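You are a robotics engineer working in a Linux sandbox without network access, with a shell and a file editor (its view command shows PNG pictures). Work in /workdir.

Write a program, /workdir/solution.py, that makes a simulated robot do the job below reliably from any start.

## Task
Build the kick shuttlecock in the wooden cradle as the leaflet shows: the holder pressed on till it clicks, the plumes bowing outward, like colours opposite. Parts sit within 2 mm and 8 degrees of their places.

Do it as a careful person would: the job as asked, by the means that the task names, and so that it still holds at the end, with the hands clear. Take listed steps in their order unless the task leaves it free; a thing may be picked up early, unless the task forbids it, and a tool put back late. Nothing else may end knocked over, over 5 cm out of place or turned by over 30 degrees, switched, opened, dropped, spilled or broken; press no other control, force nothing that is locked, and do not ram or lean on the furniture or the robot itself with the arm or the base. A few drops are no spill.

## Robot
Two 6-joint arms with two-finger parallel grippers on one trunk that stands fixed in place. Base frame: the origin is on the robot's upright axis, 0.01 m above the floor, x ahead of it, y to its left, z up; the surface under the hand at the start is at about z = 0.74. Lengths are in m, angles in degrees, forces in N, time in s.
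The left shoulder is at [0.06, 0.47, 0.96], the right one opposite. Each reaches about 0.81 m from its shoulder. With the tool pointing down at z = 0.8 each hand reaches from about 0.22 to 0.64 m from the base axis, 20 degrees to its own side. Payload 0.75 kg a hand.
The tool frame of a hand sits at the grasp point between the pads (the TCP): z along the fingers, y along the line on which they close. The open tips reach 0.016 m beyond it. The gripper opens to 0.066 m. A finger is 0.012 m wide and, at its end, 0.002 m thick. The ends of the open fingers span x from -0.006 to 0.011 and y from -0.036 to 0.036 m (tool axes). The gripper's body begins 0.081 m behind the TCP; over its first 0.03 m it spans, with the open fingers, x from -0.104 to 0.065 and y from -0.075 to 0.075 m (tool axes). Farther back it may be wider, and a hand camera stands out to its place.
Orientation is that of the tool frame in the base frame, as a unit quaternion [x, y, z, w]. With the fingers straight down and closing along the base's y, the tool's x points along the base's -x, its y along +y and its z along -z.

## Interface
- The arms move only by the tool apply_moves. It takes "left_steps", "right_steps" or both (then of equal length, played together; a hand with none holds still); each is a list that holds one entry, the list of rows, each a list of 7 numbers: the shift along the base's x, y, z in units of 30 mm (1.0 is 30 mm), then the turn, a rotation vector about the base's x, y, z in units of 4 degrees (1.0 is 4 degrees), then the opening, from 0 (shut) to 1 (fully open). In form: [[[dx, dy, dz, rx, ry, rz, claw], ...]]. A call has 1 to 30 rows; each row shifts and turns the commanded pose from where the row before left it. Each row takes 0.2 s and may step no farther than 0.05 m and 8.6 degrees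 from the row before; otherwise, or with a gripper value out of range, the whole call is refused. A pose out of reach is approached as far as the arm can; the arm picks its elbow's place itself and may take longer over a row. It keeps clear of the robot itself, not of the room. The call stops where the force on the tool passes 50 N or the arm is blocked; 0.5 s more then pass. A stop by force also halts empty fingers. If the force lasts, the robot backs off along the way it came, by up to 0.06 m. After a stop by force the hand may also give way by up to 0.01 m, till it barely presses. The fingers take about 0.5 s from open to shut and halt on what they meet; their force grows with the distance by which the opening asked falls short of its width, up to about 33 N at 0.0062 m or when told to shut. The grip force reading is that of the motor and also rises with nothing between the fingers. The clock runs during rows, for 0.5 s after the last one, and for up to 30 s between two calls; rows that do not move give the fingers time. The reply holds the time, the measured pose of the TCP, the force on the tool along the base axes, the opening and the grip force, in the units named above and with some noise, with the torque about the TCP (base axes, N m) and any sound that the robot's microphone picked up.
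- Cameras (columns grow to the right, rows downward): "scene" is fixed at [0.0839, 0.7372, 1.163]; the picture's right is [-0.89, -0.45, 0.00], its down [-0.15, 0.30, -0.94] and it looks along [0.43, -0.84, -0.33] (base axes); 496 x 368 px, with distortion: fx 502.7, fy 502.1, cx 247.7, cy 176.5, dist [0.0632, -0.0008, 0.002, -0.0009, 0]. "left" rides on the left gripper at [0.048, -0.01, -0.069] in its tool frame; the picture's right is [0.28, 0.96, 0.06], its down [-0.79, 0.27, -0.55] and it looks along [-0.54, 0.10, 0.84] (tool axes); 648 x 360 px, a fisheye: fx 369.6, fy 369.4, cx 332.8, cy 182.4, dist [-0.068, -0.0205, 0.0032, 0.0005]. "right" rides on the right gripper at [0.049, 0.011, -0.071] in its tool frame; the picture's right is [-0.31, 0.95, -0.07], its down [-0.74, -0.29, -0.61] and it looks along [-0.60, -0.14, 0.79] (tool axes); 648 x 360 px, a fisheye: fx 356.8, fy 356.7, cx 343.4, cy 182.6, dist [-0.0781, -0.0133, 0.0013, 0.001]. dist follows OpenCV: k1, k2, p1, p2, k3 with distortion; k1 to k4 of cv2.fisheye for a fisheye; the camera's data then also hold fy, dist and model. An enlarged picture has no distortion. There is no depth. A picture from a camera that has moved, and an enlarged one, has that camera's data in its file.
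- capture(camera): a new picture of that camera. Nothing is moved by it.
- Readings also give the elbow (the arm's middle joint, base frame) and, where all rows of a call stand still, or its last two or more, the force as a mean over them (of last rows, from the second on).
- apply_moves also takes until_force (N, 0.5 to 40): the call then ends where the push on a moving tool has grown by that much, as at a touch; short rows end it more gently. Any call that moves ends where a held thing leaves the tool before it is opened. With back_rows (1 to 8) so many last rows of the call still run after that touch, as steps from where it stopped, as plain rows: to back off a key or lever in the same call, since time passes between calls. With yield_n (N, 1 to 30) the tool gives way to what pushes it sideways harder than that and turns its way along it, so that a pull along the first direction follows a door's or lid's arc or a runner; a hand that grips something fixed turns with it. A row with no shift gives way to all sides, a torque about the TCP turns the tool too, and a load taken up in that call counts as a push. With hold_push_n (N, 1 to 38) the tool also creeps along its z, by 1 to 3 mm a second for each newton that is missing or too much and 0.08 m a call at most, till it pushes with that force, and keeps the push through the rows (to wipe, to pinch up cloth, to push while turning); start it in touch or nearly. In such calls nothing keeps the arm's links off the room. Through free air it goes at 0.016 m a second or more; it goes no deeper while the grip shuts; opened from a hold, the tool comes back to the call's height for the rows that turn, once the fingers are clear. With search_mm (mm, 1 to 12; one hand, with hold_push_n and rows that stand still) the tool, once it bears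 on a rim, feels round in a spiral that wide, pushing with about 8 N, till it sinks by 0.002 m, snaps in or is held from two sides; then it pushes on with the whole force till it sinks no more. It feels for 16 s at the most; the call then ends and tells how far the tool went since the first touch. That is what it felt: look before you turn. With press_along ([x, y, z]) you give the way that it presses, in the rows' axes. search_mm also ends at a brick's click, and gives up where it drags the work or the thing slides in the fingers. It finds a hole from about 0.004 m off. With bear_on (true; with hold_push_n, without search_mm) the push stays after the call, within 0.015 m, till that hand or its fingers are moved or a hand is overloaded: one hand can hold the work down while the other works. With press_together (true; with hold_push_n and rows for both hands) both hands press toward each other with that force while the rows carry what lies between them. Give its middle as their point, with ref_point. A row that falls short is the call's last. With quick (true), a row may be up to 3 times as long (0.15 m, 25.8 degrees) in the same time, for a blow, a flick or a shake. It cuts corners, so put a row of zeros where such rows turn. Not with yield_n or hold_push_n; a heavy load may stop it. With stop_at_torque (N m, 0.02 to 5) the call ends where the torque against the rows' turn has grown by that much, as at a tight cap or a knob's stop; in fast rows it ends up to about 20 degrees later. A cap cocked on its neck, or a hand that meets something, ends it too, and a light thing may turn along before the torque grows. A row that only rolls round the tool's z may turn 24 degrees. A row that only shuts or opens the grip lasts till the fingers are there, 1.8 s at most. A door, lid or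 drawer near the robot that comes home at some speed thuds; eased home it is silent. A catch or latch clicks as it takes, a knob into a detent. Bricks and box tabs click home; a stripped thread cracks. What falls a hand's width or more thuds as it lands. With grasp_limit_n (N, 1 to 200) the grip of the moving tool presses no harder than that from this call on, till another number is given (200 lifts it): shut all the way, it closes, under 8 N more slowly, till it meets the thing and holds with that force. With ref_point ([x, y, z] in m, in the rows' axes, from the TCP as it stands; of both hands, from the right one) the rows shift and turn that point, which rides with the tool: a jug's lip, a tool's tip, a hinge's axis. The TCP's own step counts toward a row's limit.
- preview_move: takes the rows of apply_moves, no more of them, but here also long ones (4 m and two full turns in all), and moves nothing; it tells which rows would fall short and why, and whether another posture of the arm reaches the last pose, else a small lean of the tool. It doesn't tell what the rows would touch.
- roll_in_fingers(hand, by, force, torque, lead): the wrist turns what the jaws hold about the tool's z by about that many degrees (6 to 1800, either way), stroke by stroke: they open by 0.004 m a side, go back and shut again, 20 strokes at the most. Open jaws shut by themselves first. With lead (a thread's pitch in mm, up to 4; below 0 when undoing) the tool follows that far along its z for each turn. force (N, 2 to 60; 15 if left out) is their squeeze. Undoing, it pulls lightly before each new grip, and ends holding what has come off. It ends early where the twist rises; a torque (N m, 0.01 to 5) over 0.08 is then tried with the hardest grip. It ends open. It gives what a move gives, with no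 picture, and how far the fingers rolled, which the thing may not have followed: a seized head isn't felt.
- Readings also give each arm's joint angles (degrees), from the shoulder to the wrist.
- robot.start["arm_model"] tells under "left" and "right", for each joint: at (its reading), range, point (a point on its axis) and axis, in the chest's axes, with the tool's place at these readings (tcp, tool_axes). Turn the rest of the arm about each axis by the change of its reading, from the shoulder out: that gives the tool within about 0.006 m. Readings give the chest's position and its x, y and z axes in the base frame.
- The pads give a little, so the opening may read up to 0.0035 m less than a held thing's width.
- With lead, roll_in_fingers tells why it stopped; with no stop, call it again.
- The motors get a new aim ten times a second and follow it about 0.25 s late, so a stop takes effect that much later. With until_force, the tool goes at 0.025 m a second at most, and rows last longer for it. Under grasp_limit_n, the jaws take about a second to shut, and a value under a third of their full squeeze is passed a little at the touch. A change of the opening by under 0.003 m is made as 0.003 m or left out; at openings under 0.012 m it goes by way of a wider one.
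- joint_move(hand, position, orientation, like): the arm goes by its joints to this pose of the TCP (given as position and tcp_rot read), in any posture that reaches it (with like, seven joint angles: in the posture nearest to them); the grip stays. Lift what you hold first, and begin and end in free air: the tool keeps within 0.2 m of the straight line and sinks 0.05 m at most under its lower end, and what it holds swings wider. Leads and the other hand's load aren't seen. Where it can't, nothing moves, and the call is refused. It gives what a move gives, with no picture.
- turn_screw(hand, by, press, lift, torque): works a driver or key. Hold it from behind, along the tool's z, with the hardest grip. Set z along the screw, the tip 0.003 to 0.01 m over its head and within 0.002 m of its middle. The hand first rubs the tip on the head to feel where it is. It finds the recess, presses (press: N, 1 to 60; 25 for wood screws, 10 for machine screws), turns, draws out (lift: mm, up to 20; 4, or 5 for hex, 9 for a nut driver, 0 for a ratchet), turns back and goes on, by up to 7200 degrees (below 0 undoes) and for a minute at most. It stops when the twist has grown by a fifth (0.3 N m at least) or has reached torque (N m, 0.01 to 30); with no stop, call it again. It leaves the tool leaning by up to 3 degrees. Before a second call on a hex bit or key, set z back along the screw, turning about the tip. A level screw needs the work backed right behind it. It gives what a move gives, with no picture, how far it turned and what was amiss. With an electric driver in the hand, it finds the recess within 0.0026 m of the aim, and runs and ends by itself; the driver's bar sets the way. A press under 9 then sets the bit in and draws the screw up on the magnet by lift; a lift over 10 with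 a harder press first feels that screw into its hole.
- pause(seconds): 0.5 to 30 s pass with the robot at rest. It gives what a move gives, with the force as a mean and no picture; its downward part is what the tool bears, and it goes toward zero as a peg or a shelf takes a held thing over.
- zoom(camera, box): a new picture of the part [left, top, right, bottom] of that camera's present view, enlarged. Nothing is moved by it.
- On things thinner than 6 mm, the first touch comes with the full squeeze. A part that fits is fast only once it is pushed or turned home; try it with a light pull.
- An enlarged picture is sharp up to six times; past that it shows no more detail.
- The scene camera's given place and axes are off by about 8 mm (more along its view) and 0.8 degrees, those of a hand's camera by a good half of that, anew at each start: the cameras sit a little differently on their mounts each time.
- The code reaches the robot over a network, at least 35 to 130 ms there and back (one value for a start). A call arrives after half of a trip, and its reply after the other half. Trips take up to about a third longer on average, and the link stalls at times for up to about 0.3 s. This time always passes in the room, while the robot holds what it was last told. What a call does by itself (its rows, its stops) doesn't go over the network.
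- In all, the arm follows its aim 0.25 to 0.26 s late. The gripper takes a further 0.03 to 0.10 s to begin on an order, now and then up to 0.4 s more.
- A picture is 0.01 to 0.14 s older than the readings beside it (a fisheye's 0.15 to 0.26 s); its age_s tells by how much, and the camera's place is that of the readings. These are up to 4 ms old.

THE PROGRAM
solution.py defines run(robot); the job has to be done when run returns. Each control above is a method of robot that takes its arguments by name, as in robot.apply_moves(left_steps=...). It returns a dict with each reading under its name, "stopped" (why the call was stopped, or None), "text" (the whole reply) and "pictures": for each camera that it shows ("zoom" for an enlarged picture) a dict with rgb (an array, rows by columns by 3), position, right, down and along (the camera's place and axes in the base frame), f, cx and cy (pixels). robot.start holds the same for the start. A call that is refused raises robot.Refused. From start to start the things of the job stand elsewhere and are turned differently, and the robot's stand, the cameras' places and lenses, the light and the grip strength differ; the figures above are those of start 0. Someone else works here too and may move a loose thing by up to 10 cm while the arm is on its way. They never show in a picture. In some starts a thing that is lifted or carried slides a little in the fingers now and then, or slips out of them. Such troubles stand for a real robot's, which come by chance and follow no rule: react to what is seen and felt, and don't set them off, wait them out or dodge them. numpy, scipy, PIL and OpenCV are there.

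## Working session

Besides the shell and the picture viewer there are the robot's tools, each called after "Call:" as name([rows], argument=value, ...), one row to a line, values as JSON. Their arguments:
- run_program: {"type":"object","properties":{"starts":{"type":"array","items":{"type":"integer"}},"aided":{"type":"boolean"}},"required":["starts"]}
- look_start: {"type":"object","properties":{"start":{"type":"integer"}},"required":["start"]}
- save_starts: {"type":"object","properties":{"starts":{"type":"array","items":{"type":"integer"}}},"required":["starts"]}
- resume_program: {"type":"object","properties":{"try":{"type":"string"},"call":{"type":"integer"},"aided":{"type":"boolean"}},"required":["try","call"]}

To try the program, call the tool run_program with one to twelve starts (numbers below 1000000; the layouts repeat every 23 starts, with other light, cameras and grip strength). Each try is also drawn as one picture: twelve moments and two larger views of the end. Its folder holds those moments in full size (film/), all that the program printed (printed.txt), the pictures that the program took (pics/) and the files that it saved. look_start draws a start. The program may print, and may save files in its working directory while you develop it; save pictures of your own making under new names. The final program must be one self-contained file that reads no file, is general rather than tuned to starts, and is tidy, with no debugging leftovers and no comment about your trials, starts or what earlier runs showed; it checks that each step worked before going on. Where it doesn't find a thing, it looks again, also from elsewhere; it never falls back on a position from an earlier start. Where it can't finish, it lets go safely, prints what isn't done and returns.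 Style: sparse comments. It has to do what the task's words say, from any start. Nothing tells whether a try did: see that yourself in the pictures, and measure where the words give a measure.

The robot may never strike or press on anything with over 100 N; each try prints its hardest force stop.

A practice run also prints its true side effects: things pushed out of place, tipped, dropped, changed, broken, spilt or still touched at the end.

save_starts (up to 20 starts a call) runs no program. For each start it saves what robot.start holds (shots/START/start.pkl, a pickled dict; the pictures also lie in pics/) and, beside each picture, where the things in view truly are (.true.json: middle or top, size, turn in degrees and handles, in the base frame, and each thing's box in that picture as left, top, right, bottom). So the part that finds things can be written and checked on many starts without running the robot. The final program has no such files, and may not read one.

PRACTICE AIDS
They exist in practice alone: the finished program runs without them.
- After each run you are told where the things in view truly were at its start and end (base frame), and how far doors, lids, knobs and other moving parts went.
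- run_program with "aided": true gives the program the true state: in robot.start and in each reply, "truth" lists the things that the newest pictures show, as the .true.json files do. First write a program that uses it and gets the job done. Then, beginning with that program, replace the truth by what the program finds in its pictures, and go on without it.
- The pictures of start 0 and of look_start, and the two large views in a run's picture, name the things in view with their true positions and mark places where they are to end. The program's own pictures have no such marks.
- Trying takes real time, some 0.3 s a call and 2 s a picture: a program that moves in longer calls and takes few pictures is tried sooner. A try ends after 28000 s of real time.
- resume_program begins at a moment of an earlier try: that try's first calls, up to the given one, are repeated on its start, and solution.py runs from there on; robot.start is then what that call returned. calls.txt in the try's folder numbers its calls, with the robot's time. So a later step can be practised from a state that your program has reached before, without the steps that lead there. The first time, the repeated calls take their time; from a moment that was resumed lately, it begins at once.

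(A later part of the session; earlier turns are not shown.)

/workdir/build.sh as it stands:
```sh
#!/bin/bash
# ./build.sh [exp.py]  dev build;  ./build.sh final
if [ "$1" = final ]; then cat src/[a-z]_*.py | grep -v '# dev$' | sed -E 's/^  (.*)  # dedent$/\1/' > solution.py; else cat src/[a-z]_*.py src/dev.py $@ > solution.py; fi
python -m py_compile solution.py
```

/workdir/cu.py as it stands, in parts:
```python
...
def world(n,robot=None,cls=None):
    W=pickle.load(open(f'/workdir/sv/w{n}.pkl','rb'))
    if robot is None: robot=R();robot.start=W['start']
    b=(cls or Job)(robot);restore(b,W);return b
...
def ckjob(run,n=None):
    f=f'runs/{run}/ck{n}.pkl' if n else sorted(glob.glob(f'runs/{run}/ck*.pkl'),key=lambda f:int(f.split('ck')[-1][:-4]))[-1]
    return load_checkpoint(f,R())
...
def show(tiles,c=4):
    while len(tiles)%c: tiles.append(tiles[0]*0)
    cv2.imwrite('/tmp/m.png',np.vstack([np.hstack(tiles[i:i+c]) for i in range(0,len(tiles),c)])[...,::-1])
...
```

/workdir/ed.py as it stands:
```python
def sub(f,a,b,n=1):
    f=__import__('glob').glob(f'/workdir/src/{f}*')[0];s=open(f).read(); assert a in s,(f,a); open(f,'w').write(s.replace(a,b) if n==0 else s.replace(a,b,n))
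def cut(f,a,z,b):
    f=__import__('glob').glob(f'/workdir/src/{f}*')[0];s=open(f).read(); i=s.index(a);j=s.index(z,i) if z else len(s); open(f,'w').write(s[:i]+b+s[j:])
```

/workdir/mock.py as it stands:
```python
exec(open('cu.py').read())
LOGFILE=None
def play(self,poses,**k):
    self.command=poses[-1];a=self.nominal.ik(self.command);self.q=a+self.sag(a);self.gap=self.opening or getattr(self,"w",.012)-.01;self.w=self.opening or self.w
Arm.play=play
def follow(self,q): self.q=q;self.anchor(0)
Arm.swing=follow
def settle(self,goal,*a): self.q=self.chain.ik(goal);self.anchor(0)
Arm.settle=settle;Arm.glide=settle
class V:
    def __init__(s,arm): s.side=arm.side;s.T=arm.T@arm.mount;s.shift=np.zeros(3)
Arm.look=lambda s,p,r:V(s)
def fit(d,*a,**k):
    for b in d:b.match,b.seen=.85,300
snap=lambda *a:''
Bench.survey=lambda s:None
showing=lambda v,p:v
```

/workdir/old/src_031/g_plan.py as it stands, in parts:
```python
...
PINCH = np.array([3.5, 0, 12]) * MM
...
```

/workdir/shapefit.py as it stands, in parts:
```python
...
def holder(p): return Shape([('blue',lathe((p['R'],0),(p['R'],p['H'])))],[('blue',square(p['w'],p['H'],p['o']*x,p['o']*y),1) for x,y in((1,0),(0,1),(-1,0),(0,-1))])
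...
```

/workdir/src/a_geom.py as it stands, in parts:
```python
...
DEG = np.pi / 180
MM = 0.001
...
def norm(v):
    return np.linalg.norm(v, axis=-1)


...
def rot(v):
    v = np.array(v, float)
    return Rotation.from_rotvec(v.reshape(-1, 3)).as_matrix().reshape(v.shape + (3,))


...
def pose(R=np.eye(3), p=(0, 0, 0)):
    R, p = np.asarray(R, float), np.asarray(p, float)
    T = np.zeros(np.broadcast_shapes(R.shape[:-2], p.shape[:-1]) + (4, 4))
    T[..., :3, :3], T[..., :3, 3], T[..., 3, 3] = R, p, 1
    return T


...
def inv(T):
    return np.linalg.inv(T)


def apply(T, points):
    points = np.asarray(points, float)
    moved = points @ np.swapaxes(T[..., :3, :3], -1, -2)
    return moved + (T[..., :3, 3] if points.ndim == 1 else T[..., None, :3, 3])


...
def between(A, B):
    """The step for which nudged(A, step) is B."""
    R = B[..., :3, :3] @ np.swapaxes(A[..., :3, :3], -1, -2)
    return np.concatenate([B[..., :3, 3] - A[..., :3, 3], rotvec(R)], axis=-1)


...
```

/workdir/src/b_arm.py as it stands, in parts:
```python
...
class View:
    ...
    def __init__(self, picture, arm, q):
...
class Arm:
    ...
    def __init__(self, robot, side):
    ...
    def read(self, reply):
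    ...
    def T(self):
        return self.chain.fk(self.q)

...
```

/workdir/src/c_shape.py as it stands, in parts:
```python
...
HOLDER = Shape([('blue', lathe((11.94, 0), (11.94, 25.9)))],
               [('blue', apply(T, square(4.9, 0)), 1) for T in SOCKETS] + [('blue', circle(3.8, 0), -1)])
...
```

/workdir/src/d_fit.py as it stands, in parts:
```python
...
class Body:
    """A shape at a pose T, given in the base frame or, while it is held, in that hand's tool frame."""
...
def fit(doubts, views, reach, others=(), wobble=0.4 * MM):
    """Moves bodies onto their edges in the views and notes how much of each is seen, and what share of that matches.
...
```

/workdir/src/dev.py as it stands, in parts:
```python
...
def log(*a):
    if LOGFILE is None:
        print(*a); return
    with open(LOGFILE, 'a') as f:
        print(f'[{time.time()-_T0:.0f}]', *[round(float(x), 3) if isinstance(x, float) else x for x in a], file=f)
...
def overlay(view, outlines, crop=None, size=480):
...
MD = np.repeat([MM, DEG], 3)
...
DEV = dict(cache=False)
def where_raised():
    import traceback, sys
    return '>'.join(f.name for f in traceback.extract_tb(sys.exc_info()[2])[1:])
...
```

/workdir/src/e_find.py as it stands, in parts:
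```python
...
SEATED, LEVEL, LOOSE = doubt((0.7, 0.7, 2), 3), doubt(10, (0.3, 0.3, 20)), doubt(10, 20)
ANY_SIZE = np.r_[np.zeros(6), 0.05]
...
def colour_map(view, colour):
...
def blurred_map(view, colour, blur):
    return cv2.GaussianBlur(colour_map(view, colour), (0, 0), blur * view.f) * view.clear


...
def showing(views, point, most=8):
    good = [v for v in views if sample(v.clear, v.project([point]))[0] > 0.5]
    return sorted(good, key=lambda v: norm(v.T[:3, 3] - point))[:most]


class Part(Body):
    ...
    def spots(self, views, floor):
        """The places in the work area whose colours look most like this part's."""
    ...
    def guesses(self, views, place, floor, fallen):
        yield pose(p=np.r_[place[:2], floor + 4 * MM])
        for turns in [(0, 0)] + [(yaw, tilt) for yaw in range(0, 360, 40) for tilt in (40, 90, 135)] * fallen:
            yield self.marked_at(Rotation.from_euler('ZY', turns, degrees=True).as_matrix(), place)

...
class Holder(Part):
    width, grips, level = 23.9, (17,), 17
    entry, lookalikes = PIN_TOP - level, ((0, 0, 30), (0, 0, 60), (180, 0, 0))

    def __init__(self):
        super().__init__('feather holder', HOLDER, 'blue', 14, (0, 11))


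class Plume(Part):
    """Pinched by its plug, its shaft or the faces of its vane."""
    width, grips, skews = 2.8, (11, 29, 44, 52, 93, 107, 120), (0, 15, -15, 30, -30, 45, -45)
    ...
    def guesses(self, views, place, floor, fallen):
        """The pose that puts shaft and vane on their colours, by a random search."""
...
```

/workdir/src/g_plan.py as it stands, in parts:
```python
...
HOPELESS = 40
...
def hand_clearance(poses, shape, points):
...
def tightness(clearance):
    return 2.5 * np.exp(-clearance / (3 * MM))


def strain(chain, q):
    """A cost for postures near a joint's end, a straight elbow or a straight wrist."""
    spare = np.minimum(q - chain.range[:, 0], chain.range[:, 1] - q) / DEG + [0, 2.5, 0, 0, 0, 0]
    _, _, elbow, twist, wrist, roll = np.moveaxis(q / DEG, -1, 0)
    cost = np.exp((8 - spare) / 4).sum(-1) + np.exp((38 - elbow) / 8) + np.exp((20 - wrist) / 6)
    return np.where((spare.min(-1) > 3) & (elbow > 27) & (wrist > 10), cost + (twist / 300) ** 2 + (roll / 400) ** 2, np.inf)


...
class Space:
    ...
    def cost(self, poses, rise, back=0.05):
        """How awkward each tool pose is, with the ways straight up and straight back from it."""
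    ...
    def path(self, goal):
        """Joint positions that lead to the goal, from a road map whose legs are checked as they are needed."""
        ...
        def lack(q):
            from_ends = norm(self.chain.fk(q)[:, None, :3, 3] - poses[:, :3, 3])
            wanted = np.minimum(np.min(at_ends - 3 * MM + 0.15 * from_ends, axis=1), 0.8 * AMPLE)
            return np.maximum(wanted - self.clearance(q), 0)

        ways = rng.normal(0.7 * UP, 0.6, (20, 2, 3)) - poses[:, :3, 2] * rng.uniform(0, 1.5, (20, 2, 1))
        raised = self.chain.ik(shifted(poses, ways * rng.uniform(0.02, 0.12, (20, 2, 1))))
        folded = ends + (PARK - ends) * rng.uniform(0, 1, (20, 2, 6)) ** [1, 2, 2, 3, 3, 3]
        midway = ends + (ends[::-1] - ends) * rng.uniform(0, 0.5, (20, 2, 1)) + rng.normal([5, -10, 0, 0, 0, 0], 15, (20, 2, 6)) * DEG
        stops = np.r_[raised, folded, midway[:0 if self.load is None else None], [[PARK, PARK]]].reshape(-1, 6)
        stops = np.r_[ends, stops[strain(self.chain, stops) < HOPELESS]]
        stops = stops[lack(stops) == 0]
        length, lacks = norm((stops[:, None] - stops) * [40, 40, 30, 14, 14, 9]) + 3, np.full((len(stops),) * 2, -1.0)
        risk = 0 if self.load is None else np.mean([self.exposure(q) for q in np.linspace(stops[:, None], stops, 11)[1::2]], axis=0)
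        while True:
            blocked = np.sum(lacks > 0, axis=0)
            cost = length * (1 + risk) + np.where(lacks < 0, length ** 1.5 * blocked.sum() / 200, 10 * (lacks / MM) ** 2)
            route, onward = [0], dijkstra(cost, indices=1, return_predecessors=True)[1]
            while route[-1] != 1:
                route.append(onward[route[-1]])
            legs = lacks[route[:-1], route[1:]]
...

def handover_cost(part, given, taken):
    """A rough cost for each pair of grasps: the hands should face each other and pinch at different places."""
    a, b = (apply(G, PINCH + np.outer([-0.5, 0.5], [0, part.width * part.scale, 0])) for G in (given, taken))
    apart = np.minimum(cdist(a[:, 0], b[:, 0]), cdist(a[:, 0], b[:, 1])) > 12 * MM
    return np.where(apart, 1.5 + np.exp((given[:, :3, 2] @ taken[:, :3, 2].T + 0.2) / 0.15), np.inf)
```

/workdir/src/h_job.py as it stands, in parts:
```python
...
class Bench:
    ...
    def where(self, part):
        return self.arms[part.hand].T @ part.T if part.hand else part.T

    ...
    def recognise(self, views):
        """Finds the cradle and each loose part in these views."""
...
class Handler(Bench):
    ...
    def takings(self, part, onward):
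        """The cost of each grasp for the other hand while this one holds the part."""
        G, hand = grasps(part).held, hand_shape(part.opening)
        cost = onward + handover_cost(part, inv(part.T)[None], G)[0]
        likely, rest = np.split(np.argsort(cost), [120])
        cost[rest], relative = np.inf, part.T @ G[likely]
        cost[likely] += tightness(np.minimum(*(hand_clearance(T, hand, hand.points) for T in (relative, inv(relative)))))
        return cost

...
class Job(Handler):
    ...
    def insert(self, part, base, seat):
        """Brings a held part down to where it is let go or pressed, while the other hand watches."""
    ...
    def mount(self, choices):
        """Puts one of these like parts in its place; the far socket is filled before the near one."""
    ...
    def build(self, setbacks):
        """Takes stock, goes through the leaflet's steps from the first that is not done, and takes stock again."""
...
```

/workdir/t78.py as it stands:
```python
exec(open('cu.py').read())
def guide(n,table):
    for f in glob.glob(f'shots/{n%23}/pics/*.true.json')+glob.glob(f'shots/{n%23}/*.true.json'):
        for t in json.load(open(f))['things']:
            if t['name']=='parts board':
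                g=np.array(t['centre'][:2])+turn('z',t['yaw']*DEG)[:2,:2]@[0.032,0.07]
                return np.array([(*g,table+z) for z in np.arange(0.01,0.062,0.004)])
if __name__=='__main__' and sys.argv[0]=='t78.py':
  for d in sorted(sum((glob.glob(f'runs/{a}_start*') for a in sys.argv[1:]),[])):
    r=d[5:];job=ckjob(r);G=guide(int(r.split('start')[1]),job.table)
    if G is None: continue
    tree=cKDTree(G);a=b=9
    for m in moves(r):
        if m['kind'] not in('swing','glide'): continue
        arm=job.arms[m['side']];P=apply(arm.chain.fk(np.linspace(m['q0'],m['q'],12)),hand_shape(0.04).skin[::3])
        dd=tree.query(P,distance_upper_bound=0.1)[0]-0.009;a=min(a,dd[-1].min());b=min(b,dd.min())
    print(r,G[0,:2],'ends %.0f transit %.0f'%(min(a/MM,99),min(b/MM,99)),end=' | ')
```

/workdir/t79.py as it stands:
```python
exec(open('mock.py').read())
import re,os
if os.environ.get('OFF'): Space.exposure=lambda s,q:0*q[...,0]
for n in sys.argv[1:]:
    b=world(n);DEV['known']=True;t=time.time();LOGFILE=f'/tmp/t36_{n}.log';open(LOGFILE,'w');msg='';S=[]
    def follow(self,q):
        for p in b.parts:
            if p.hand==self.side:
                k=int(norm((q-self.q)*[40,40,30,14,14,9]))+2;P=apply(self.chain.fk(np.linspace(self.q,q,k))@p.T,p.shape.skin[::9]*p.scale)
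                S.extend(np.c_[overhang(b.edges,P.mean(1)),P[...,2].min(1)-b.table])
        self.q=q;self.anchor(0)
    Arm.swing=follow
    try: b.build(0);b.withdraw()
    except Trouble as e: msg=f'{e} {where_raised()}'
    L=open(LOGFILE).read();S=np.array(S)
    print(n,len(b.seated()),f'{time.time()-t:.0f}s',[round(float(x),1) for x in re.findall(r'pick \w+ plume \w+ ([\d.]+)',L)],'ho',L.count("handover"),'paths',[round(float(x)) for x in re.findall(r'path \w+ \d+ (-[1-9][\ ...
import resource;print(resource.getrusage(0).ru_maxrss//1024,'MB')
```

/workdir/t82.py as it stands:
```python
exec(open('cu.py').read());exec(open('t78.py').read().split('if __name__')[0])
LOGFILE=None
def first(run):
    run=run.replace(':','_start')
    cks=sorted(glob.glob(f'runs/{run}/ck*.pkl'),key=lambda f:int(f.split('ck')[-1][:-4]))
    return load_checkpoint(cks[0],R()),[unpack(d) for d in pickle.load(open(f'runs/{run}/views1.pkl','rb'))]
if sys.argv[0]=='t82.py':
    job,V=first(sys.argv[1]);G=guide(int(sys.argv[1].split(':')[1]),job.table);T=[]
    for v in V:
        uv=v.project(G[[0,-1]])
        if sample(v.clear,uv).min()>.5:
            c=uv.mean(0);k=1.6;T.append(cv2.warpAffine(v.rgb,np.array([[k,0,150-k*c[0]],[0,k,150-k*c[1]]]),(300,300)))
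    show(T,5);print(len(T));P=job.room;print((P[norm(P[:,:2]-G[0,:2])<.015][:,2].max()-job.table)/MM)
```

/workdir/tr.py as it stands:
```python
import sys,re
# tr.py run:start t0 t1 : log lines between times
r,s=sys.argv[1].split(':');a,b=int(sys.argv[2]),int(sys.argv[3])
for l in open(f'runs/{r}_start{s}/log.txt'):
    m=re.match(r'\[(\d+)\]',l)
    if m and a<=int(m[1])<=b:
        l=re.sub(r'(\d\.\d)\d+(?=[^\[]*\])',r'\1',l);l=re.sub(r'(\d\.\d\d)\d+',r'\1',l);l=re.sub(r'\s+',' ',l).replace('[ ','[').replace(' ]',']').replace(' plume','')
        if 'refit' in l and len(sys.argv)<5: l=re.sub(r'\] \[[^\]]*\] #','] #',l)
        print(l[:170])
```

```bash
cd /workdir && python tr.py 051:233 520 560; python tr.py 051:233 1120 1175;  python tr.py 051:233 1930 2110; echo;  python tr.py 051:66 1325 1480; echo; python tr.py 051:68 1040 1125; echo; python tr.py 051:51 1205 1250
```

```text
[525] hemmed green 17.68 17.68 
[526] pick green left 14.18 0.02 [-0. 0. 11.2] [0.5 -0.5 -0.6] [36.2 67.8 44.9 18.0 17.7 -28.3] 
[542] close green 0.70 146 [-0.9 0.6 -0.4 -0.4 0.9 0.1] #14 
[545] close green 0.73 73 [-0.6 0.7 -0.5 -0.4 0.7 0.0] #15 
[546] close green 0.69 64 [-0.7 0.8 -0.8 -0.5 0.7 0.1] #16 
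[549] close green 0.68 62 [-0.9 0.7 -0.6 -0.5 1.0 0.3] #17 
[558] TROUBLE the green is not where it was expected build>make_room>lift>check_hold 
[1145] stack #48 
[1145] steel washer 0.67 88.12 [0.2 -0.1 0.2 -0.4 0.2 -0.] 
[1146] feather holder [0.8] 
[1152] red disc [0.8 0.2 0.1 0.1 0.0 0.0] 
[1152] yellow disc [0.8] 
[1153] pink [0.7 0.7] 
[1154] green [0.7 0.7] 
[1162] CHECKPOINT 426 survey 4 of 24 views 
[1169] hemmed green 43.5 43.5 
[1170] direct [0.1 1.3] 
[1171] pick red disc left 0.99 0.04 [0. 0. 1.5] [0.0 -0.2 -0.9] [37.3 48.7 63.2 11.8 60.3 143.8] 
[1934] refit green 0.68 223 0 [0.6 0.7 0.6] #128 
[1934] off [0.6 1.4 9.6 -0.2 0.6 1.1] [-8.3 -6.3 3.2] [37.6 -0.8 121.1] 
[1962] refit green 0.70 195 0 [0.5 0.7 0.6] #129 
[1962] off [-0.6 -0.4 0.3 3.1 3.3 -0.6] 
[1962] CHECKPOINT 764 done green 
[1963] direct [1.3 1.6] 
[1963] TROUBLE no hand can take the green to its place build>mount>take 
[2057] stack #130 
[2057] green 0.76 559.88 [-0.5 0.5 1.2 3.4 3.3 -0.6] 
[2057] pink 0.76 447.71 [-0.0 -0.7 0.8 -3.9 -0.0 0.4] 
[2057] pink 0.76 446.42 [0.7 0.8 0.7 4.6 -3.8 0.9] 
[2057] feather holder 0.70 340.39 [-0.6 -0.1 -0.1 -0.2 0.2 -0.0] 
[2058] green [0.7] 
[2067] CHECKPOINT 822 survey 5 of 26 views 
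[2067] direct [1.3 1.6] 
[2068] pick green right 19.97 0.02 [37.6 0. 122.1] [0.6 0.4 -0.5] [28.8 69.3 42.9 12.8 16.9 -27.2] 
[2079] close green 0.77 150 [-0.9 0.0 -1.0 -0.4 0.0 0.3] #131 
[2081] close green 0.71 114 [-0.9 0.1 -1.1 -0.4 0.1 0.3] #132 
[2083] close green 0.69 109 [-0.8 0.1 -1.2 -0.4 0.1 0.2] #133 
[2087] close green 0.68 111 [-0.7 0.2 -1.3 -0.5 0.2 0.1] #134 
[2097] glide off right [0. 0. 35.] [-2.1 -1. -6.8] 
[2098] refit green 0.07 8 1 [] #135 
[2098] hold 0.4 [0. 0. -0. 0. -0. 0.] pinch [37.6 0.6 122.1] 
[2105] refit green 0.73 334 22 [] #136 
[2105] hold 0.4 [14.5 -1.7 31.5 0.3 18.3 0.3] pinch [41.6 3.7 125.2] 
[2105] direct or taken inf 4.79 
[2105] handover 1.46 [41.4 45.7 60.2 106.2 50.9 -149.2] [25.9 5.4 85.7 36.0 74.6 -8.2] [0.4 0.1 1.0] [0.2 0. 29.5] 

[1329] refit pink 0.76 354 0 [0.7 0.6 0.6] #98 
[1329] off [-0.3 0.7 1.0 4.6 -1.8 1.2] 
[1329] CHECKPOINT 518 done pink 
[1329] direct [inf 1.5] 
[1346] pick green left 3.58 0.01 [1.7 -0. 41.9] [0.4 -0.1 -0.8] [57.5 45.5 80.3 -34.6 35.2 -38.9] 
[1357] NOTE 1029.0 None thud 
[1359] close green 0.02 173 [0.0 -0.0 0.0 -0. -0. 0.0] #99 
[1359] TROUBLE the green is not where it was expected build>mount>take>close_on 
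[1428] stack #100 
[1428] pink 0.77 525.00 [-0.0 -0.3 0.2 -3.9 -0.3 0.2] 
[1428] pink 0.78 369.60 [0.3 0.9 0.3 4.6 -2.0 1.0] 
[1428] feather holder 0.75 307.35 [0.3 0.1 0.0 -0.1 0.0 0.4] 
[1436] green [0.8 0.7 0.2 0.2 0.1 0.0] 
[1449] CHECKPOINT 574 survey 3 of 24 views 
[1450] direct [inf 1.5] 
[1451] pick green left 3.56 0.01 [0.2 0. 27.6] [0.0 -0.2 -0.9] [45.2 37.7 90.9 7.8 38.0 58.3] 
[1463] close green 0.81 184 [-0.2 -0.5 0.4 -0.7 -0.1 0.2] #101 
[1465] close green 0.78 118 [-0.1 -0.5 0.1 -0.6 -0.4 0.4] #102 
[1468] close green 0.76 105 [-0.0 -0.8 -0.0 -0.4 -0.6 0.5] #103 
[1469] close green 0.76 112 [-0.0 -0.6 0.0 -0.5 -0.5 0.4] #104 
[1472] refit green 0.82 51 0 [] #105 
[1472] hold 1.5 [0.6 0.1 0.2 1.5 -0.1 0.3] pinch [0.0 0.4 27.8] 
[1479] refit green 0.78 272 0 [] #106 
[1479] hold 1.5 [0.6 0.1 0.4 1.7 -0.1 0.2] pinch [-0.0 0.5 27.8] 
[1479] direct or taken inf 3.04 
[1479] handover 1.18 [26.2 55.1 63.0 85.7 82.9 -146.6] [48.7 31.6 66.7 19.5 36.6 -19.7] [0.4 0.0 0.9] [25.6 0. 102.0] 

[1045] refit pink 0.69 265 0 [] #73 
[1045] hold 3.1 [-1.0 0.8 -0.3 -3.9 -5.7 -1.6] pinch [0.7 0.2 10.1] 
[1045] close pink 0.67 97 [0.8 0.5 -0.0 -0.2 -0.1 -0.3] #74 
[1049] close pink 0.70 100 [0.9 0.7 -0.6 -0.2 0.0 -0.1] #75 
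[1051] close pink 0.70 94 [0.9 0.8 -0.5 -0.1 0.0 -0.1] #76 
[1055] close pink 0.70 90 [0.9 1.1 -0.4 -0.1 0.0 -0.0] #77 
[1064] refit pink 0.72 217 0 [] #78 
[1064] hold 1.8 [-0.6 -0.0 0.8 0.9 -1.2 -1.0] pinch [2.3 0.2 44.6] 
[1064] direct or taken inf 2.75 
[1064] handover 1.1 [30.1 42.5 91.6 106.5 73.8 -118.9] [41.7 31.8 67.0 38.1 49.6 130.8] [0.4 0.0 0.9] [18.8 0. 93.5] 
[1083] refit pink 0.67 122 3 [] #79 
[1083] hold 1.8 [-0.0 0.1 -0.5 0.4 0.9 0.5] pinch [2.0 0.0 44.8] 
[1084] close pink 0.68 56 [1.4 0.3 -0.0 0.1 -0.2 -0.] #80 
[1088] close pink 0.11 46 [1.2 0.5 0.0 0.3 -0.1 0.0] #81 
[1088] TROUBLE the pink is not where it was expected build>mount>regrasp>hand_over>close_on 
[1092] refit pink 0.66 67 1 [] #82 
[1092] hold 1.8 [0.9 -0.2 1.7 -1.0 -2.3 -0.6] pinch [2.5 -0.0 45.1] 
[1100] refit pink 0.78 300 0 [] #83 
[1100] hold 1.8 [1.0 -0.2 1.7 0.0 -3.2 -0.8] pinch [2.4 0.5 45.2] 
[1100] direct [inf 0.5] 
[1100] direct or taken inf 2.75 
[1101] handover 1.11 [32.1 33.4 70.7 62.2 62.5 -51.3] [29.3 37.1 67.5 81.9 63.8 109.9] [0.4 0.0 1.0] [18.8 0. 93.5] 
[1114] refit pink 0.71 128 0 [] #84 
[1114] hold 1.8 [0.1 0.0 -0.2 0.4 0.2 0.5] pinch [2. 0.4 45.4] 
[1115] close pink 0.66 61 [1.6 0.3 -0.5 0.0 -0.4 -0.0] #85 
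[1119] close pink 0.62 49 [1.9 0.5 -0.3 0.3 -0.4 -0.4] #86 
[1121] close pink 0.59 50 [1.8 0.4 -0.0 0.4 -0.3 -0.3] #87 
[1124] close pink 0.56 53 [2.1 0.3 -0.1 0.4 -0.7 -0.3] #88 

[1218] refit green 0.80 193 0 [] #84 
[1218] hold 1.7 [-0.5 1.6 0.0 6.6 -1.2 -6.1] pinch [0.9 0.2 30.3] 
[1219] close green 0.75 54 [-0.3 0.2 0.5 -0.1 -0.2 0.1] #85 
[1222] close green 0.75 49 [-0.3 0.2 0.5 -0.2 -0.1 0.3] #86 
[1225] close green 0.76 49 [-0.2 0.4 0.4 -0.3 -0.3 0.4] #87 
[1231] close green 0.73 49 [-0.4 0.7 0.3 -0.6 -0.5 0.4] #88 
[1237] refit green 0.74 222 0 [] #89 
[1237] hold 3.4 [-0.2 0.1 0.7 -0.3 -0.3 -0.0] pinch [-0.7 -0.2 11.3] 
[1237] direct or taken inf 4.15 
[1237] handover 1.28 [18.6 36.5 88.0 80.2 98.3 -37.6] [57.4 28.4 69.2 0.3 55.5 -3.8] [0.3 0.1 0.9] [38.6 0. 125.2] 
[1247] NOTE 837.0 stopped in row 27 (left hand): the held thing left the tool; the commanded pose is now the measured one thud 
[1247] TROUBLE the left arm was stopped: stopped in row 27 (left hand): the held thing left the tool; the commanded pose is now the measured one build>mount>regrasp>hand_
```

```bash
cd /workdir && cat > t87.py <<'EOF'
exec(open('mock.py').read())
import re,os
for n in sys.argv[1:]:
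  for name,Rm,z in ('flip',rot([np.pi,0,0]),25.9),('sideA',rot([np.pi/2,0,0]),11.94),('sideB',rot([0,np.pi/2,0]),11.94),('sideC',rot([0,-np.pi/2,0]),11.94):
    b=world(n);DEV['known']=True;t=time.time();LOGFILE=f'/tmp/t36_{n}.log';open(LOGFILE,'w');msg=''
    for p in b.order[:4]:
        base,seats=b.seats(p);p.T,p.seat=base.T@seats[0],seats[0]
    h=b.holder;h.T=pose(Rm,np.r_[h.T[:2,3],b.table+z*h.mm])
    try: b.mount([h])
    except Trouble as e: msg=f'{e} {where_raised()}'
    L=open(LOGFILE).read()
    print(n,name,f'{time.time()-t:.0f}s',re.findall(r'pick feather holder (\w+ [\d.]+)',L),re.findall(r'direct or taken (.*)',L),re.findall(r'handover.* ([\d.]+) ?\]',L),msg,flush=True)
EOF
(OMP_NUM_THREADS=1 python t87.py 0 7 > /tmp/a.txt & OMP_NUM_THREADS=1 python t87.py 12 16 > /tmp/b.txt; wait); cat /tmp/a.txt /tmp/b.txt
```

```text
0 flip 2s ['right 4.035'] [] [] something keeps the right hand from the feather holder mount>take>close_on
0 sideA 2s ['right 1.103'] [] [] something keeps the right hand from the feather holder mount>take>close_on
0 sideB 2s ['right 1.077'] [] [] something keeps the right hand from the feather holder mount>take>close_on
0 sideC 2s ['right 3.944'] [] [] something keeps the right hand from the feather holder mount>take>close_on
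7 flip 2s ['left 3.55'] [] [] something keeps the left hand from the feather holder mount>take>close_on
7 sideA 2s ['right 1.263'] [] [] something keeps the right hand from the feather holder mount>take>close_on
7 sideB 2s ['right 1.201'] [] [] something keeps the right hand from the feather holder mount>take>close_on
7 sideC 2s ['left 3.816'] [] [] something keeps the left hand from the feather holder mount>take>close_on
12 flip 2s ['left 3.292'] [] [] something keeps the left hand from the feather holder mount>take>close_on
12 sideA 2s ['right 1.173'] [] [] something keeps the right hand from the feather holder mount>take>close_on
12 sideB 2s ['right 2.292'] [] [] something keeps the right hand from the feather holder mount>take>close_on
12 sideC 2s ['left 3.36'] [] [] something keeps the left hand from the feather holder mount>take>close_on
16 flip 2s ['left 3.403'] [] [] something keeps the left hand from the feather holder mount>take>close_on
16 sideA 2s ['right 1.021'] [] [] something keeps the right hand from the feather holder mount>take>close_on
16 sideB 2s ['right 1.539'] [] [] something keeps the right hand from the feather holder mount>take>close_on
16 sideC 2s ['left 3.425'] [] [] something keeps the left hand from the feather holder mount>take>close_on
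```

```bash
cd /workdir && sed -i 's/^def settle(self,goal,\*a): self.q=self.chain.ik(goal);self.anchor(0)$/&;return True/' mock.py && (OMP_NUM_THREADS=1 python t87.py 0 7 > /tmp/a.txt & OMP_NUM_THREADS=1 python t87.py 12 16 > /tmp/b.txt; wait); cat /tmp/a.txt /tmp/b.txt
```

```text
0 flip 3s ['right 4.035'] ['inf 2.678', '0.536 5.513'] ['16.32'] 
0 sideA 2s ['right 1.103'] ['0.341 5.312'] [] 
0 sideB 2s ['right 1.077'] ['0.295 5.014'] [] 
0 sideC 3s ['right 3.944'] ['inf 4.571', '1.105 5.493'] ['16.32'] 
7 flip 3s ['left 3.55'] ['inf 1.865', '0.239 4.849'] ['16.63'] 
7 sideA 2s ['right 1.263'] ['0.3 4.916'] [] 
7 sideB 5s ['right 1.201'] ['0.312 4.981'] [] 
7 sideC 5s ['left 3.816'] ['inf 7.766', '0.301 4.964'] ['16.63'] 
12 flip 3s ['left 3.292'] ['inf 1.751', '0.149 4.753'] ['17.93'] 
12 sideA 5s ['right 1.173'] ['0.225 4.807'] [] 
12 sideB 3s ['right 2.292'] ['0.553 7.718'] [] 
12 sideC 3s ['left 3.36'] ['inf 1.966', '0.19 4.743'] ['17.93'] 
16 flip 3s ['left 3.403'] ['inf 1.782', '0.187 4.773'] ['17.'] 
16 sideA 4s ['right 1.021'] ['0.269 4.845'] [] 
16 sideB 4s ['right 1.539'] ['0.396 8.001'] [] 
16 sideC 5s ['left 3.425'] ['inf 7.94', '0.378 9.61'] ['17.'] 
```

```bash
cd /workdir && cat > /tmp/e.py <<'EOF'
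from ed import *
sub('e_', "width, grips, level = 23.9, (17,), 17", "width, grips, level = 23.9, (17, 5), 17")
sub('e_', """        super().__init__('feather holder', HOLDER, 'blue', 14, (0, 11))
""", """        super().__init__('feather holder', HOLDER, 'blue', 14, (0, 11))

    def awkwardness(self, height, yaw, lean):
        return super().awkwardness(height, yaw, lean) + (height < 10)
""")
sub('h_', """        cost[likely] += tightness(np.minimum(*(hand_clearance(T, hand, hand.points) for T in (relative, inv(relative)))))
""", """        room = np.minimum(*(hand_clearance(T, hand, hand.points) for T in (relative, inv(relative))))
        cost[likely] += np.where(room > -MM, tightness(room), np.inf)
        log('  room', room[cost[likely].argmin()] / MM)  # dev
""")
EOF
python - <<'EOF'
import sys;sys.path.insert(0,'/workdir');exec(open('/tmp/e.py').read())
EOF
sed -i "s/,msg,flush=True)/,re.findall(r'  room (.*)',L),msg,flush=True)/" t87.py; (OMP_NUM_THREADS=1 python t87.py 0 7 4 > /tmp/a.txt & OMP_NUM_THREADS=1 python t87.py 12 16 9 > /tmp/b.txt; wait); cat /tmp/a.txt /tmp/b.txt
```

```text
0 flip 5s ['right 4.035'] ['inf 2.678', '0.536 5.513'] ['16.32'] ['6.161', '8.53'] 
0 sideA 4s ['right 1.103'] ['0.341 4.984'] [] ['8.278'] 
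0 sideB 4s ['right 1.077'] ['0.295 5.014'] [] ['7.739'] 
0 sideC 5s ['right 3.944'] ['inf 4.571', '1.105 5.493'] ['16.32'] ['4.19', '8.702'] 
7 flip 5s ['left 3.55'] ['inf 1.865', '0.239 4.849'] ['16.63'] ['9.649', '9.517'] 
7 sideA 5s ['right 1.263'] ['0.3 4.916'] [] ['8.383'] 
7 sideB 7s ['right 1.201'] ['0.312 4.981'] [] ['7.721'] 
7 sideC 4s ['left 3.816'] ['inf inf', 'inf inf', 'inf inf', 'inf inf', 'inf inf', 'inf inf'] [] ['-3.067', '-3.067', '-3.067', '-3.067', '-3.067', '-3.067'] no grasp gets the feather holder into its place mount>regrasp
4 flip 7s ['left 3.334'] ['inf 1.77', '0.165 4.76'] ['17.46'] ['10.319', '10.425'] 
4 sideA 8s ['right 1.931'] ['0.311 4.849'] [] ['9.119'] 
4 sideB 7s ['left 2.992'] ['0.758 8.213'] [] ['-0.781'] 
4 sideC 8s ['left 1.144'] ['0.303 7.554'] [] ['-0.113'] 
12 flip 5s ['left 3.292'] ['inf 1.751', '0.149 4.753'] ['17.93'] ['10.283', '10.472'] 
12 sideA 7s ['right 1.173'] ['0.225 4.807'] [] ['9.273'] 
12 sideB 5s ['right 2.292'] ['0.553 7.718'] [] ['-0.44'] 
12 sideC 5s ['left 3.36'] ['inf 1.966', '0.19 4.743'] ['17.93'] ['8.642', '10.838'] 
16 flip 5s ['left 3.403'] ['inf 1.782', '0.187 4.773'] ['17.'] ['9.982', '10.351'] 
16 sideA 7s ['right 1.021'] ['0.269 4.845'] [] ['8.839'] 
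16 sideB 7s ['right 1.539'] ['0.396 8.001'] [] ['-0.702'] 
16 sideC 4s ['left 3.425'] ['inf inf', 'inf inf', 'inf inf', 'inf inf', 'inf inf', 'inf inf'] [] ['-3.094', '-3.094', '-3.094', '-3.094', '-3.094', '-3.094'] no grasp gets the feather holder into its place mount>regrasp
9 flip 5s ['right 3.618'] ['inf 1.967', '0.276 4.925'] ['16.86'] ['9.453', '10.151'] 
9 sideA 4s ['right 1.442'] ['0.369 5.461'] [] ['5.244'] 
9 sideB 5s ['left 3.661'] ['inf 3.662', '0.369 5.108'] ['16.86'] ['5.209', '9.286'] 
9 sideC 7s ['left 0.989'] ['0.297 5.488'] [] ['4.227'] 
```

```bash
cd /workdir && cat > /tmp/e.py <<'EOF'
from ed import *
sub('e_', "width, grips, level = 23.9, (17, 5), 17", "width, grips, level = 23.9, (17,), 17")
sub('e_', """
    def awkwardness(self, height, yaw, lean):
        return super().awkwardness(height, yaw, lean) + (height < 10)
""", "")
cut('g_', "def handover_cost(", None, '''def handover_cost(part, given, taken):
    """A rough cost for each pair of grasps: the hands should face each other, with their fingers apart."""
    fingers = [PINCH + (0, side * (part.width * part.mm / 2 + 0.4 * back), -back) for side in (-1, 1) for back in (0, 0.01, 0.02)]
    apart = reduce(np.minimum, (cdist(apply(given, a), apply(taken, b)) for a in fingers for b in fingers)) > 12 * MM
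    return np.where(apart, 1.5 + np.exp((given[:, :3, 2] @ taken[:, :3, 2].T + 0.2) / 0.15), np.inf)
''')
EOF
cat > e.sh <<'EOF'
#!/bin/bash
cd /workdir; python -c "exec(open('/tmp/e.py').read())" && ./build.sh
EOF
chmod +x e.sh; grep -n "def handover_cost" -A6 src/g_plan.py; ./e.sh; (OMP_NUM_THREADS=1 python t87.py 0 7 4 > /tmp/a.txt & OMP_NUM_THREADS=1 python t87.py 12 16 9 > /tmp/b.txt; wait); cat /tmp/a.txt /tmp/b.txt
```

```text
192:def handover_cost(part, given, taken):
193-    """A rough cost for each pair of grasps: the hands should face each other and pinch at different places."""
194-    a, b = (apply(G, PINCH + np.outer([-0.5, 0.5], [0, part.width * part.scale, 0])) for G in (given, taken))
195-    apart = np.minimum(cdist(a[:, 0], b[:, 0]), cdist(a[:, 0], b[:, 1])) > 12 * MM
196-    return np.where(apart, 1.5 + np.exp((given[:, :3, 2] @ taken[:, :3, 2].T + 0.2) / 0.15), np.inf)
0 flip 3s ['right 4.043'] ['inf 2.678', '0.536 5.522'] ['16.32'] ['6.161', '8.535'] 
0 sideA 2s ['right 1.103'] ['0.341 4.998'] [] ['8.524'] 
0 sideB 2s ['right 1.077'] ['0.295 5.038'] [] ['7.739'] 
0 sideC 3s ['right 4.06'] ['inf 3.567', '0.535 5.517'] ['16.32'] ['5.019', '8.644'] 
7 flip 3s ['left 3.553'] ['inf 1.849', '0.221 4.85'] ['16.63'] ['9.611', '9.517'] 
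7 sideA 2s ['right 1.263'] ['0.3 4.934'] [] ['8.383'] 
7 sideB 5s ['right 1.201'] ['0.312 4.998'] [] ['7.721'] 
7 sideC 3s ['right 4.389'] ['inf 3.948', '0.917 5.708'] ['16.63'] ['4.994', '8.43'] 
4 flip 4s ['left 3.335'] ['inf 1.77', '0.165 4.761'] ['17.46'] ['10.319', '10.425'] 
4 sideA 6s ['right 1.931'] ['0.311 4.841'] [] ['9.419'] 
4 sideB 4s ['left 2.992'] ['0.758 5.203'] [] ['8.615'] 
4 sideC 5s ['left 1.144'] ['0.303 5.132'] [] ['8.376'] 
12 flip 3s ['left 3.292'] ['inf 1.751', '0.149 4.753'] ['17.93'] ['10.283', '10.472'] 
12 sideA 5s ['right 1.173'] ['0.225 4.807'] [] ['9.273'] 
12 sideB 3s ['right 2.292'] ['0.553 5.222'] [] ['8.474'] 
12 sideC 3s ['left 3.42'] ['inf 1.966', '0.19 4.743'] ['17.93'] ['8.642', '10.838'] 
16 flip 3s ['left 3.403'] ['inf 1.782', '0.187 4.774'] ['17.'] ['9.982', '10.351'] 
16 sideA 4s ['right 1.021'] ['0.269 4.851'] [] ['8.839'] 
16 sideB 4s ['right 1.539'] ['0.396 5.274'] [] ['7.955'] 
16 sideC 3s ['left 3.988'] ['inf 2.269', '0.172 4.787'] ['17.'] ['7.933', '10.035'] 
9 flip 3s ['right 3.622'] ['inf 1.967', '0.276 4.927'] ['16.86'] ['9.453', '10.151'] 
9 sideA 2s ['right 1.442'] ['0.369 5.223'] [] ['9.016'] 
9 sideB 4s ['right 3.785'] ['inf 2.29', '0.325 4.937'] ['16.86'] ['6.514', '10.11'] 
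9 sideC 5s ['left 0.989'] ['0.297 5.117'] [] ['8.243'] 
```

```bash
cd /workdir; sed -i "s/,msg,\*re.findall(r'put down.\*',L)/,'room',[round(float(x)) for x in re.findall(r'  room (.*)\\\\n.*\\\\n.*handover',L)],msg,L.count('put down')/" t79.py; (OMP_NUM_THREADS=1 python t79.py 0 1 2 3 4 5 6 7 8 > /tmp/a.txt 2>&1 & OMP_NUM_THREADS=1 python t79.py 9 10 12 13 14 15 16 17 18 19 > /tmp/b.txt 2>&1; wait); cat /tmp/a.txt /tmp/b.txt
```

```text
Still running in the background as job /tmp/bash_jobs.1000/3ee6d8cd8c6a (pid 7091).
```

```bash
cat /tmp/a.txt /tmp/b.txt
```

```text
0 9 66s [1.3, 7.0, 3.8, 4.4] ho 4 paths [-2, -1] len 549 off 0 near 2 low 35 room [16, 15, 20, 20]  0
1 9 75s [0.7, 2.6, 6.5, 3.7] ho 4 paths [] len 641 off 0 near 0 low 37 room [20, 15, 20, 20]  0
2 8 60s [0.8, 3.3, 4.5, 5.1] ho 3 paths [] len 431 off 0 near 0 low 39 room [20, 20, 20] a pose is out of the left arm's reach build>mount>regrasp>hand_over>go 0
3 9 80s [2.0, 0.9, 3.8, 3.8, 15.8] ho 2 paths [-2, -2] len 586 off 0 near 0 low 42 room [20, 6]  1
4 9 72s [1.0, 3.9, 3.4, 6.2] ho 3 paths [] len 532 off 0 near 0 low 37 room [20, 20, 20]  0
5 9 70s [1.4, 1.5, 7.5, 10.0] ho 4 paths [] len 587 off 0 near 4 low 38 room [19, 20, 11, 20]  0
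6 9 58s [1.2, 5.8, 4.3, 3.4] ho 1 paths [-2, -1, -2, -5] len 436 off 0 near 3 low 36 room [20]  0
7 9 71s [0.9, 6.4, 5.9, 3.7] ho 4 paths [-2, -1] len 632 off 0 near 1 low 37 room [11, 17, 20, 20]  0
8 9 70s [2.1, 6.6, 4.7, 7.3] ho 3 paths [] len 599 off 0 near 4 low 43 room [20, 20, 20]  0
225 MB
9 9 67s [2.6, 3.9, 5.5, 3.5] ho 3 paths [] len 590 off 0 near 3 low 37 room [15, 20, 20]  0
10 9 87s [2.4, 0.8, 4.7, 3.2, 5.4] ho 3 paths [-1, -1, -1] len 622 off 0 near 1 low 45 room [18, 18, 20]  1
12 9 60s [0.7, 6.1, 5.8, 2.7] ho 4 paths [] len 572 off 0 near 2 low 35 room [17, 18, 17, 20]  0
13 9 95s [2.7, 0.5, 2.8, 2.0, 4.1] ho 2 paths [-3] len 609 off 0 near 0 low 48 room [20, 20]  1
14 9 68s [0.7, 7.0, 4.7, 4.5] ho 4 paths [] len 640 off 0 near 3 low 38 room [13, 18, 20, 20]  0
15 9 50s [0.9, 2.7, 5.9, 2.4] ho 3 paths [] len 631 off 0 near 1 low 39 room [20, 18, 20]  0
16 9 60s [0.9, 5.1, 5.1, 2.7] ho 3 paths [] len 609 off 0 near 2 low 41 room [12, 20, 20]  0
17 9 74s [0.9, 5.2, 6.1, 4.9] ho 7 paths [-2] len 748 off 0 near 0 low 33 room [15, 19, 7, 19, 18, 20, 20]  0
18 9 63s [1.3, 4.7, 4.2, 6.3] ho 4 paths [-1] len 637 off 0 near 5 low 40 room [20, 20, 15, 20]  0
19 9 64s [0.8, 6.0, 4.5, 3.8] ho 4 paths [] len 596 off 0 near 0 low 35 room [16, 18, 20, 20]  0
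236 MB
```

```bash
cd /workdir && tail -22 /tmp/t36_2.log | cut -c1-220; grep -n "direct or taken\|handover\|pick" /tmp/t36_17.log | tail -22 | cut -c1-60,150-230
```

```text
[198]   refit green plume 0.85 300 0 [0.85 0.85 0.85] [0. 0. 0. 0. 0. 0.] 
[198]     off [-0.1   0.35 21.33  0.07  0.02 -0.02] [-0.1  0.4  0.1] [ 34.5    0.13 111.69]
[199]   path left 18 -0.0 [20. 20.]
[199]   refit green plume 0.85 300 0 [0.85 0.85 0.85] [0. 0. 0. 0. 0. 0. 0. 0. 0.] 
[199]     off [-0.1   0.35 21.33  0.07  0.02 -0.02] [-0.1  0.4  0.1] [ 34.5    0.13 111.69]
[199]   refit green plume 0.85 300 0 [0.85 0.85 0.85] [0. 0. 0. 0. 0. 0. 0. 0. 0.] 
[199]     off [-0.1   0.35 15.83  0.07  0.02 -0.02] [-0.1  0.4  0.1] [ 34.5    0.13 111.69]
[199]   refit green plume 0.85 300 0 [0.85 0.85 0.85] [0. 0. 0. 0. 0. 0.] 
[199]     off [-0.1   0.35  9.33  0.14  0.04 -0.03] [-0.1  0.4  0.1] [ 34.5    0.13 111.69]
[199]   refit green plume 0.85 300 0 [0.85 0.85 0.85] [0. 0. 0. 0. 0. 0.] 
[199]     off [ 0.  0. -0. -0.  4.  0.]
[200]   direct [1.39 1.37]
[202] pick green plume right 5.133 0.013 [ 0.21  0.   26.97] [-0.21  0.49 -0.85] [31.55 51.78 70.33 39.15 59.81  9.67]
[202]   close green plume 0.85 300 [0. 0. 0. 0. 0. 0.] 
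[202]   close green plume 0.85 300 [0. 0. 0. 0. 0. 0.] 
[202]   close green plume 0.85 300 [0. 0. 0. 0. 0. 0.] 
[202]   close green plume 0.85 300 [0. 0. 0. 0. 0. 0.] 
[202]   refit green plume 0.85 300 0 [] [0. 0. 0.] 
[202]   hold 3.0 [0. 0. 0. 0. 0. 0.] pinch [ 0.08  0.   26.93]
[202]   room 20.0
[202]   direct or taken inf 3.391
[202] handover 1.327 [ 63.64  48.19  55.72 -86.33  37.23  63.29] [ 15.81  20.62  74.93  52.23  83.14 123.79] [0.47 0.12 0.99] [ 34.43   0.   111.61]
119:[516] pick pink plume right 0.874 0.013 [ 1.86  0.   45.
127:[516]   direct or taken 0.231 3.523
143:[528] pick pink plume right 5.164 0.013 [ 0.    0.   11.
151:[529]   direct or taken inf 5.392
152:[529] handover 1.358 [ 33.28  39.58  63.86  68.53  69.2 56]
162:[529]   direct or taken inf 6.197
163:[529] handover 1.297 [ 24.08  40.55  86.95 128.05  80.72
173:[529]   direct or taken inf 4.668
174:[529] handover 1.085 [ 63.76  47.69  69.38 -75.33  45.29
184:[530]   direct or taken inf 2.825
185:[530] handover 1.316 [  27.5    19.45  100.41   92.45   
195:[530]   direct or taken 0.137 3.607
211:[555] pick green plume right 6.141 0.013 [ 1.86 -0.   45
220:[556]   direct or taken inf 5.794
221:[556] handover 1.228 [38.73 28.47 74.72 53.05 42.55 48.639]
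231:[556]   direct or taken inf 3.11
232:[556] handover 1.13 [ 25.25  50.19  71.24 102.34  79.33 
242:[556]   direct or taken 0.228 4.587
258:[558] pick green plume right 4.869 0.013 [ 0.23  0.   30
267:[559]   direct or taken inf 3.336
268:[559] handover 1.415 [ 44.4   46.46  72.95 135.89  54.5 25]
279:[559]   direct or taken 0.332 4.845
```

```bash
cd /workdir && cat > /tmp/e.py <<'EOF'
from ed import *
sub('g_', """        stops = np.r_[ends, stops[strain(self.chain, stops) < HOPELESS]]
        stops = stops[lack(stops) == 0]
""", """        stops = stops[strain(self.chain, stops) < HOPELESS]
        stops = np.r_[ends, stops[lack(stops) == 0]]
""")
EOF
./e.sh; (OMP_NUM_THREADS=1 python t79.py 2 > /tmp/a.txt 2>&1 & git -C . status >/dev/null 2>&1; wait); cat /tmp/a.txt; grep -c handover runs/0{39_start17,41_start40,50_start63}/log.txt
```

```text
2 9 67s [0.8, 3.3, 4.5, 5.1] ho 3 paths [] len 536 off 0 near 0 low 39 room [20, 20, 20]  0
152 MB
runs/039_start17/log.txt:5
runs/041_start40/log.txt:3
runs/050_start63/log.txt:4
```

```bash
cd /workdir; cat > t88.py <<'EOF'
exec(open('t82.py').read())
LOGFILE='/tmp/t88.log'
for run in sys.argv[1:]:
    job,V=first(run);old=[p.T for p in job.parts];t=time.time()
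    for p in job.parts: p.T,p.scale=None,1.0
    job.decoys,job.table=[],0.745
    job.recognise(V);colour_map.cache_clear();blurred_map.cache_clear()
    print(run,'%.0fs'%(time.time()-t),'holder z %.2f'%job.holder.T[2,2],[('-' if p.T is None else 'new' if T is None else '%.1f/%.0f'%(norm(T[:3,3]-p.T[:3,3])/MM,np.arccos(np.clip(T[:3,2]@p.T[:3,2],-1,1))/DEG)) for p,T in zip(job.parts,old)],flush=True)
EOF
(OMP_NUM_THREADS=1 python t88.py 051:67 051:82 051:66 051:68 051:57 041:21 > /tmp/a.txt 2>&1 & OMP_NUM_THREADS=1 python t88.py 050:60 050:59 051:46 051:233 051:73 050:64 > /tmp/b.txt 2>&1; wait); cat /tmp/a.txt /tmp/b.txt
```

```text
051:67 29s holder z 1.00 ['0.0/0', '0.0/0', '25.2/180', '0.0/0', '0.0/0', '0.0/0', '-', '0.0/0', '0.0/0', '0.0/0']
051:82 28s holder z 1.00 ['0.0/0', '0.0/0', '0.0/0', '0.0/0', '0.0/0', '0.0/0', '0.0/0', '0.0/0', '0.0/0', '0.0/0']
051:66 28s holder z 1.00 ['0.0/0', '0.0/0', '0.0/0', '0.0/0', '0.0/0', '0.0/0', '0.0/0', '0.0/0', '0.0/0', '0.0/0']
051:68 29s holder z 1.00 ['0.0/0', '0.0/0', '0.0/0', '0.0/0', '0.0/0', '0.0/0', '0.0/0', '0.0/0', '0.0/0', '0.0/0']
051:57 27s holder z 1.00 ['0.0/0', '0.0/0', '0.0/0', '0.0/0', '0.0/0', '0.0/0', '0.0/0', '0.0/0', '0.0/0', '0.0/0']
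041:21 26s holder z 1.00 ['0.0/0', '0.0/0', '0.0/0', '0.0/0', '0.0/0', '0.0/0', '0.0/0', '0.0/0', '0.0/0', '0.0/0']
050:60 31s holder z 1.00 ['0.0/0', '0.0/0', '0.0/0', '0.0/0', '0.0/0', '0.0/0', '0.0/0', '0.0/0', '0.0/0', '0.0/0']
050:59 28s holder z 1.00 ['0.0/0', '0.0/0', '0.0/0', '0.0/0', '0.0/0', '0.0/0', '0.0/0', '0.0/0', '0.0/0', '0.0/0']
051:46 33s holder z 1.00 ['0.0/0', '0.0/0', '0.0/0', '0.0/0', '0.0/0', '0.0/0', '0.0/0', '0.0/0', '0.0/0', '0.0/0']
051:233 33s holder z 1.00 ['0.0/0', '0.0/0', '0.0/0', '0.0/0', '0.0/0', '0.0/0', '0.0/0', '0.0/0', '0.0/0', '0.0/0']
051:73 29s holder z 1.00 ['0.0/0', '0.0/0', '0.0/0', '0.0/0', '0.0/0', '0.0/0', '0.0/0', '0.0/0', '0.0/0', '0.0/0']
050:64 30s holder z 1.00 ['0.0/0', '0.0/0', '0.0/0', '0.0/0', '0.0/0', '0.0/0', '0.0/0', '0.0/0', '0.0/0', '0.0/0']
```

```bash
cd /workdir && cat > t89.py <<'EOF'
exec(open('t82.py').read())
job,V=first('051:67');j2=ckjob('051_start67',398);p=job.plumes[1]
T=[q.T for q in j2.plumes[:2] if norm(q.T[:3,3]-job.plumes[0].T[:3,3])>.02][0];m=apply(T,p.mark);print(m,m[2]-job.table,T[:3,2],T[:3,0])
p.scale=1;S=p.spots(V,job.table-.004);print(len(S),(norm(S-m)[:25]/MM).round())
k=norm(S-m).argmin();near=showing(V,S[k]);print((S[k]-m)/MM)
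for G in list(p.guesses(near,S[k],job.table,False))+[T]:
    b=Body(p.shape,G,1);fit({b:LOOSE+ANY_SIZE},showing(V,apply(G,p.mark)),5*MM,[job.cradle]);print(between(T,G)/MD,b.match,b.seen)
show([overlay(v,fit.outlines,1.3,330) for v in showing(V,m)],4)
EOF
OMP_NUM_THREADS=1 python t89.py
```

```text
[ 0.53 -0.28  0.77] 0.014356900070702339 [ 0.8   0.39 -0.46] [0.4  0.22 0.89]
89 [162. 153.  83. 103. 235. 105.  93. 101.  90. 236.  70.  66.  17. 223. 145. 232. 159. 109.  92.  36. 153. 105.  24. 199. 100.]
[14.25  7.36 -6.36]
[-2.3  -0.48  2.86 -5.89 -0.18  1.7 ] 0.8346449098738843 562.9207818457493
[0. 0. 0. 0. 0. 0.] 0.8350488126813198 562.9430711974868
```

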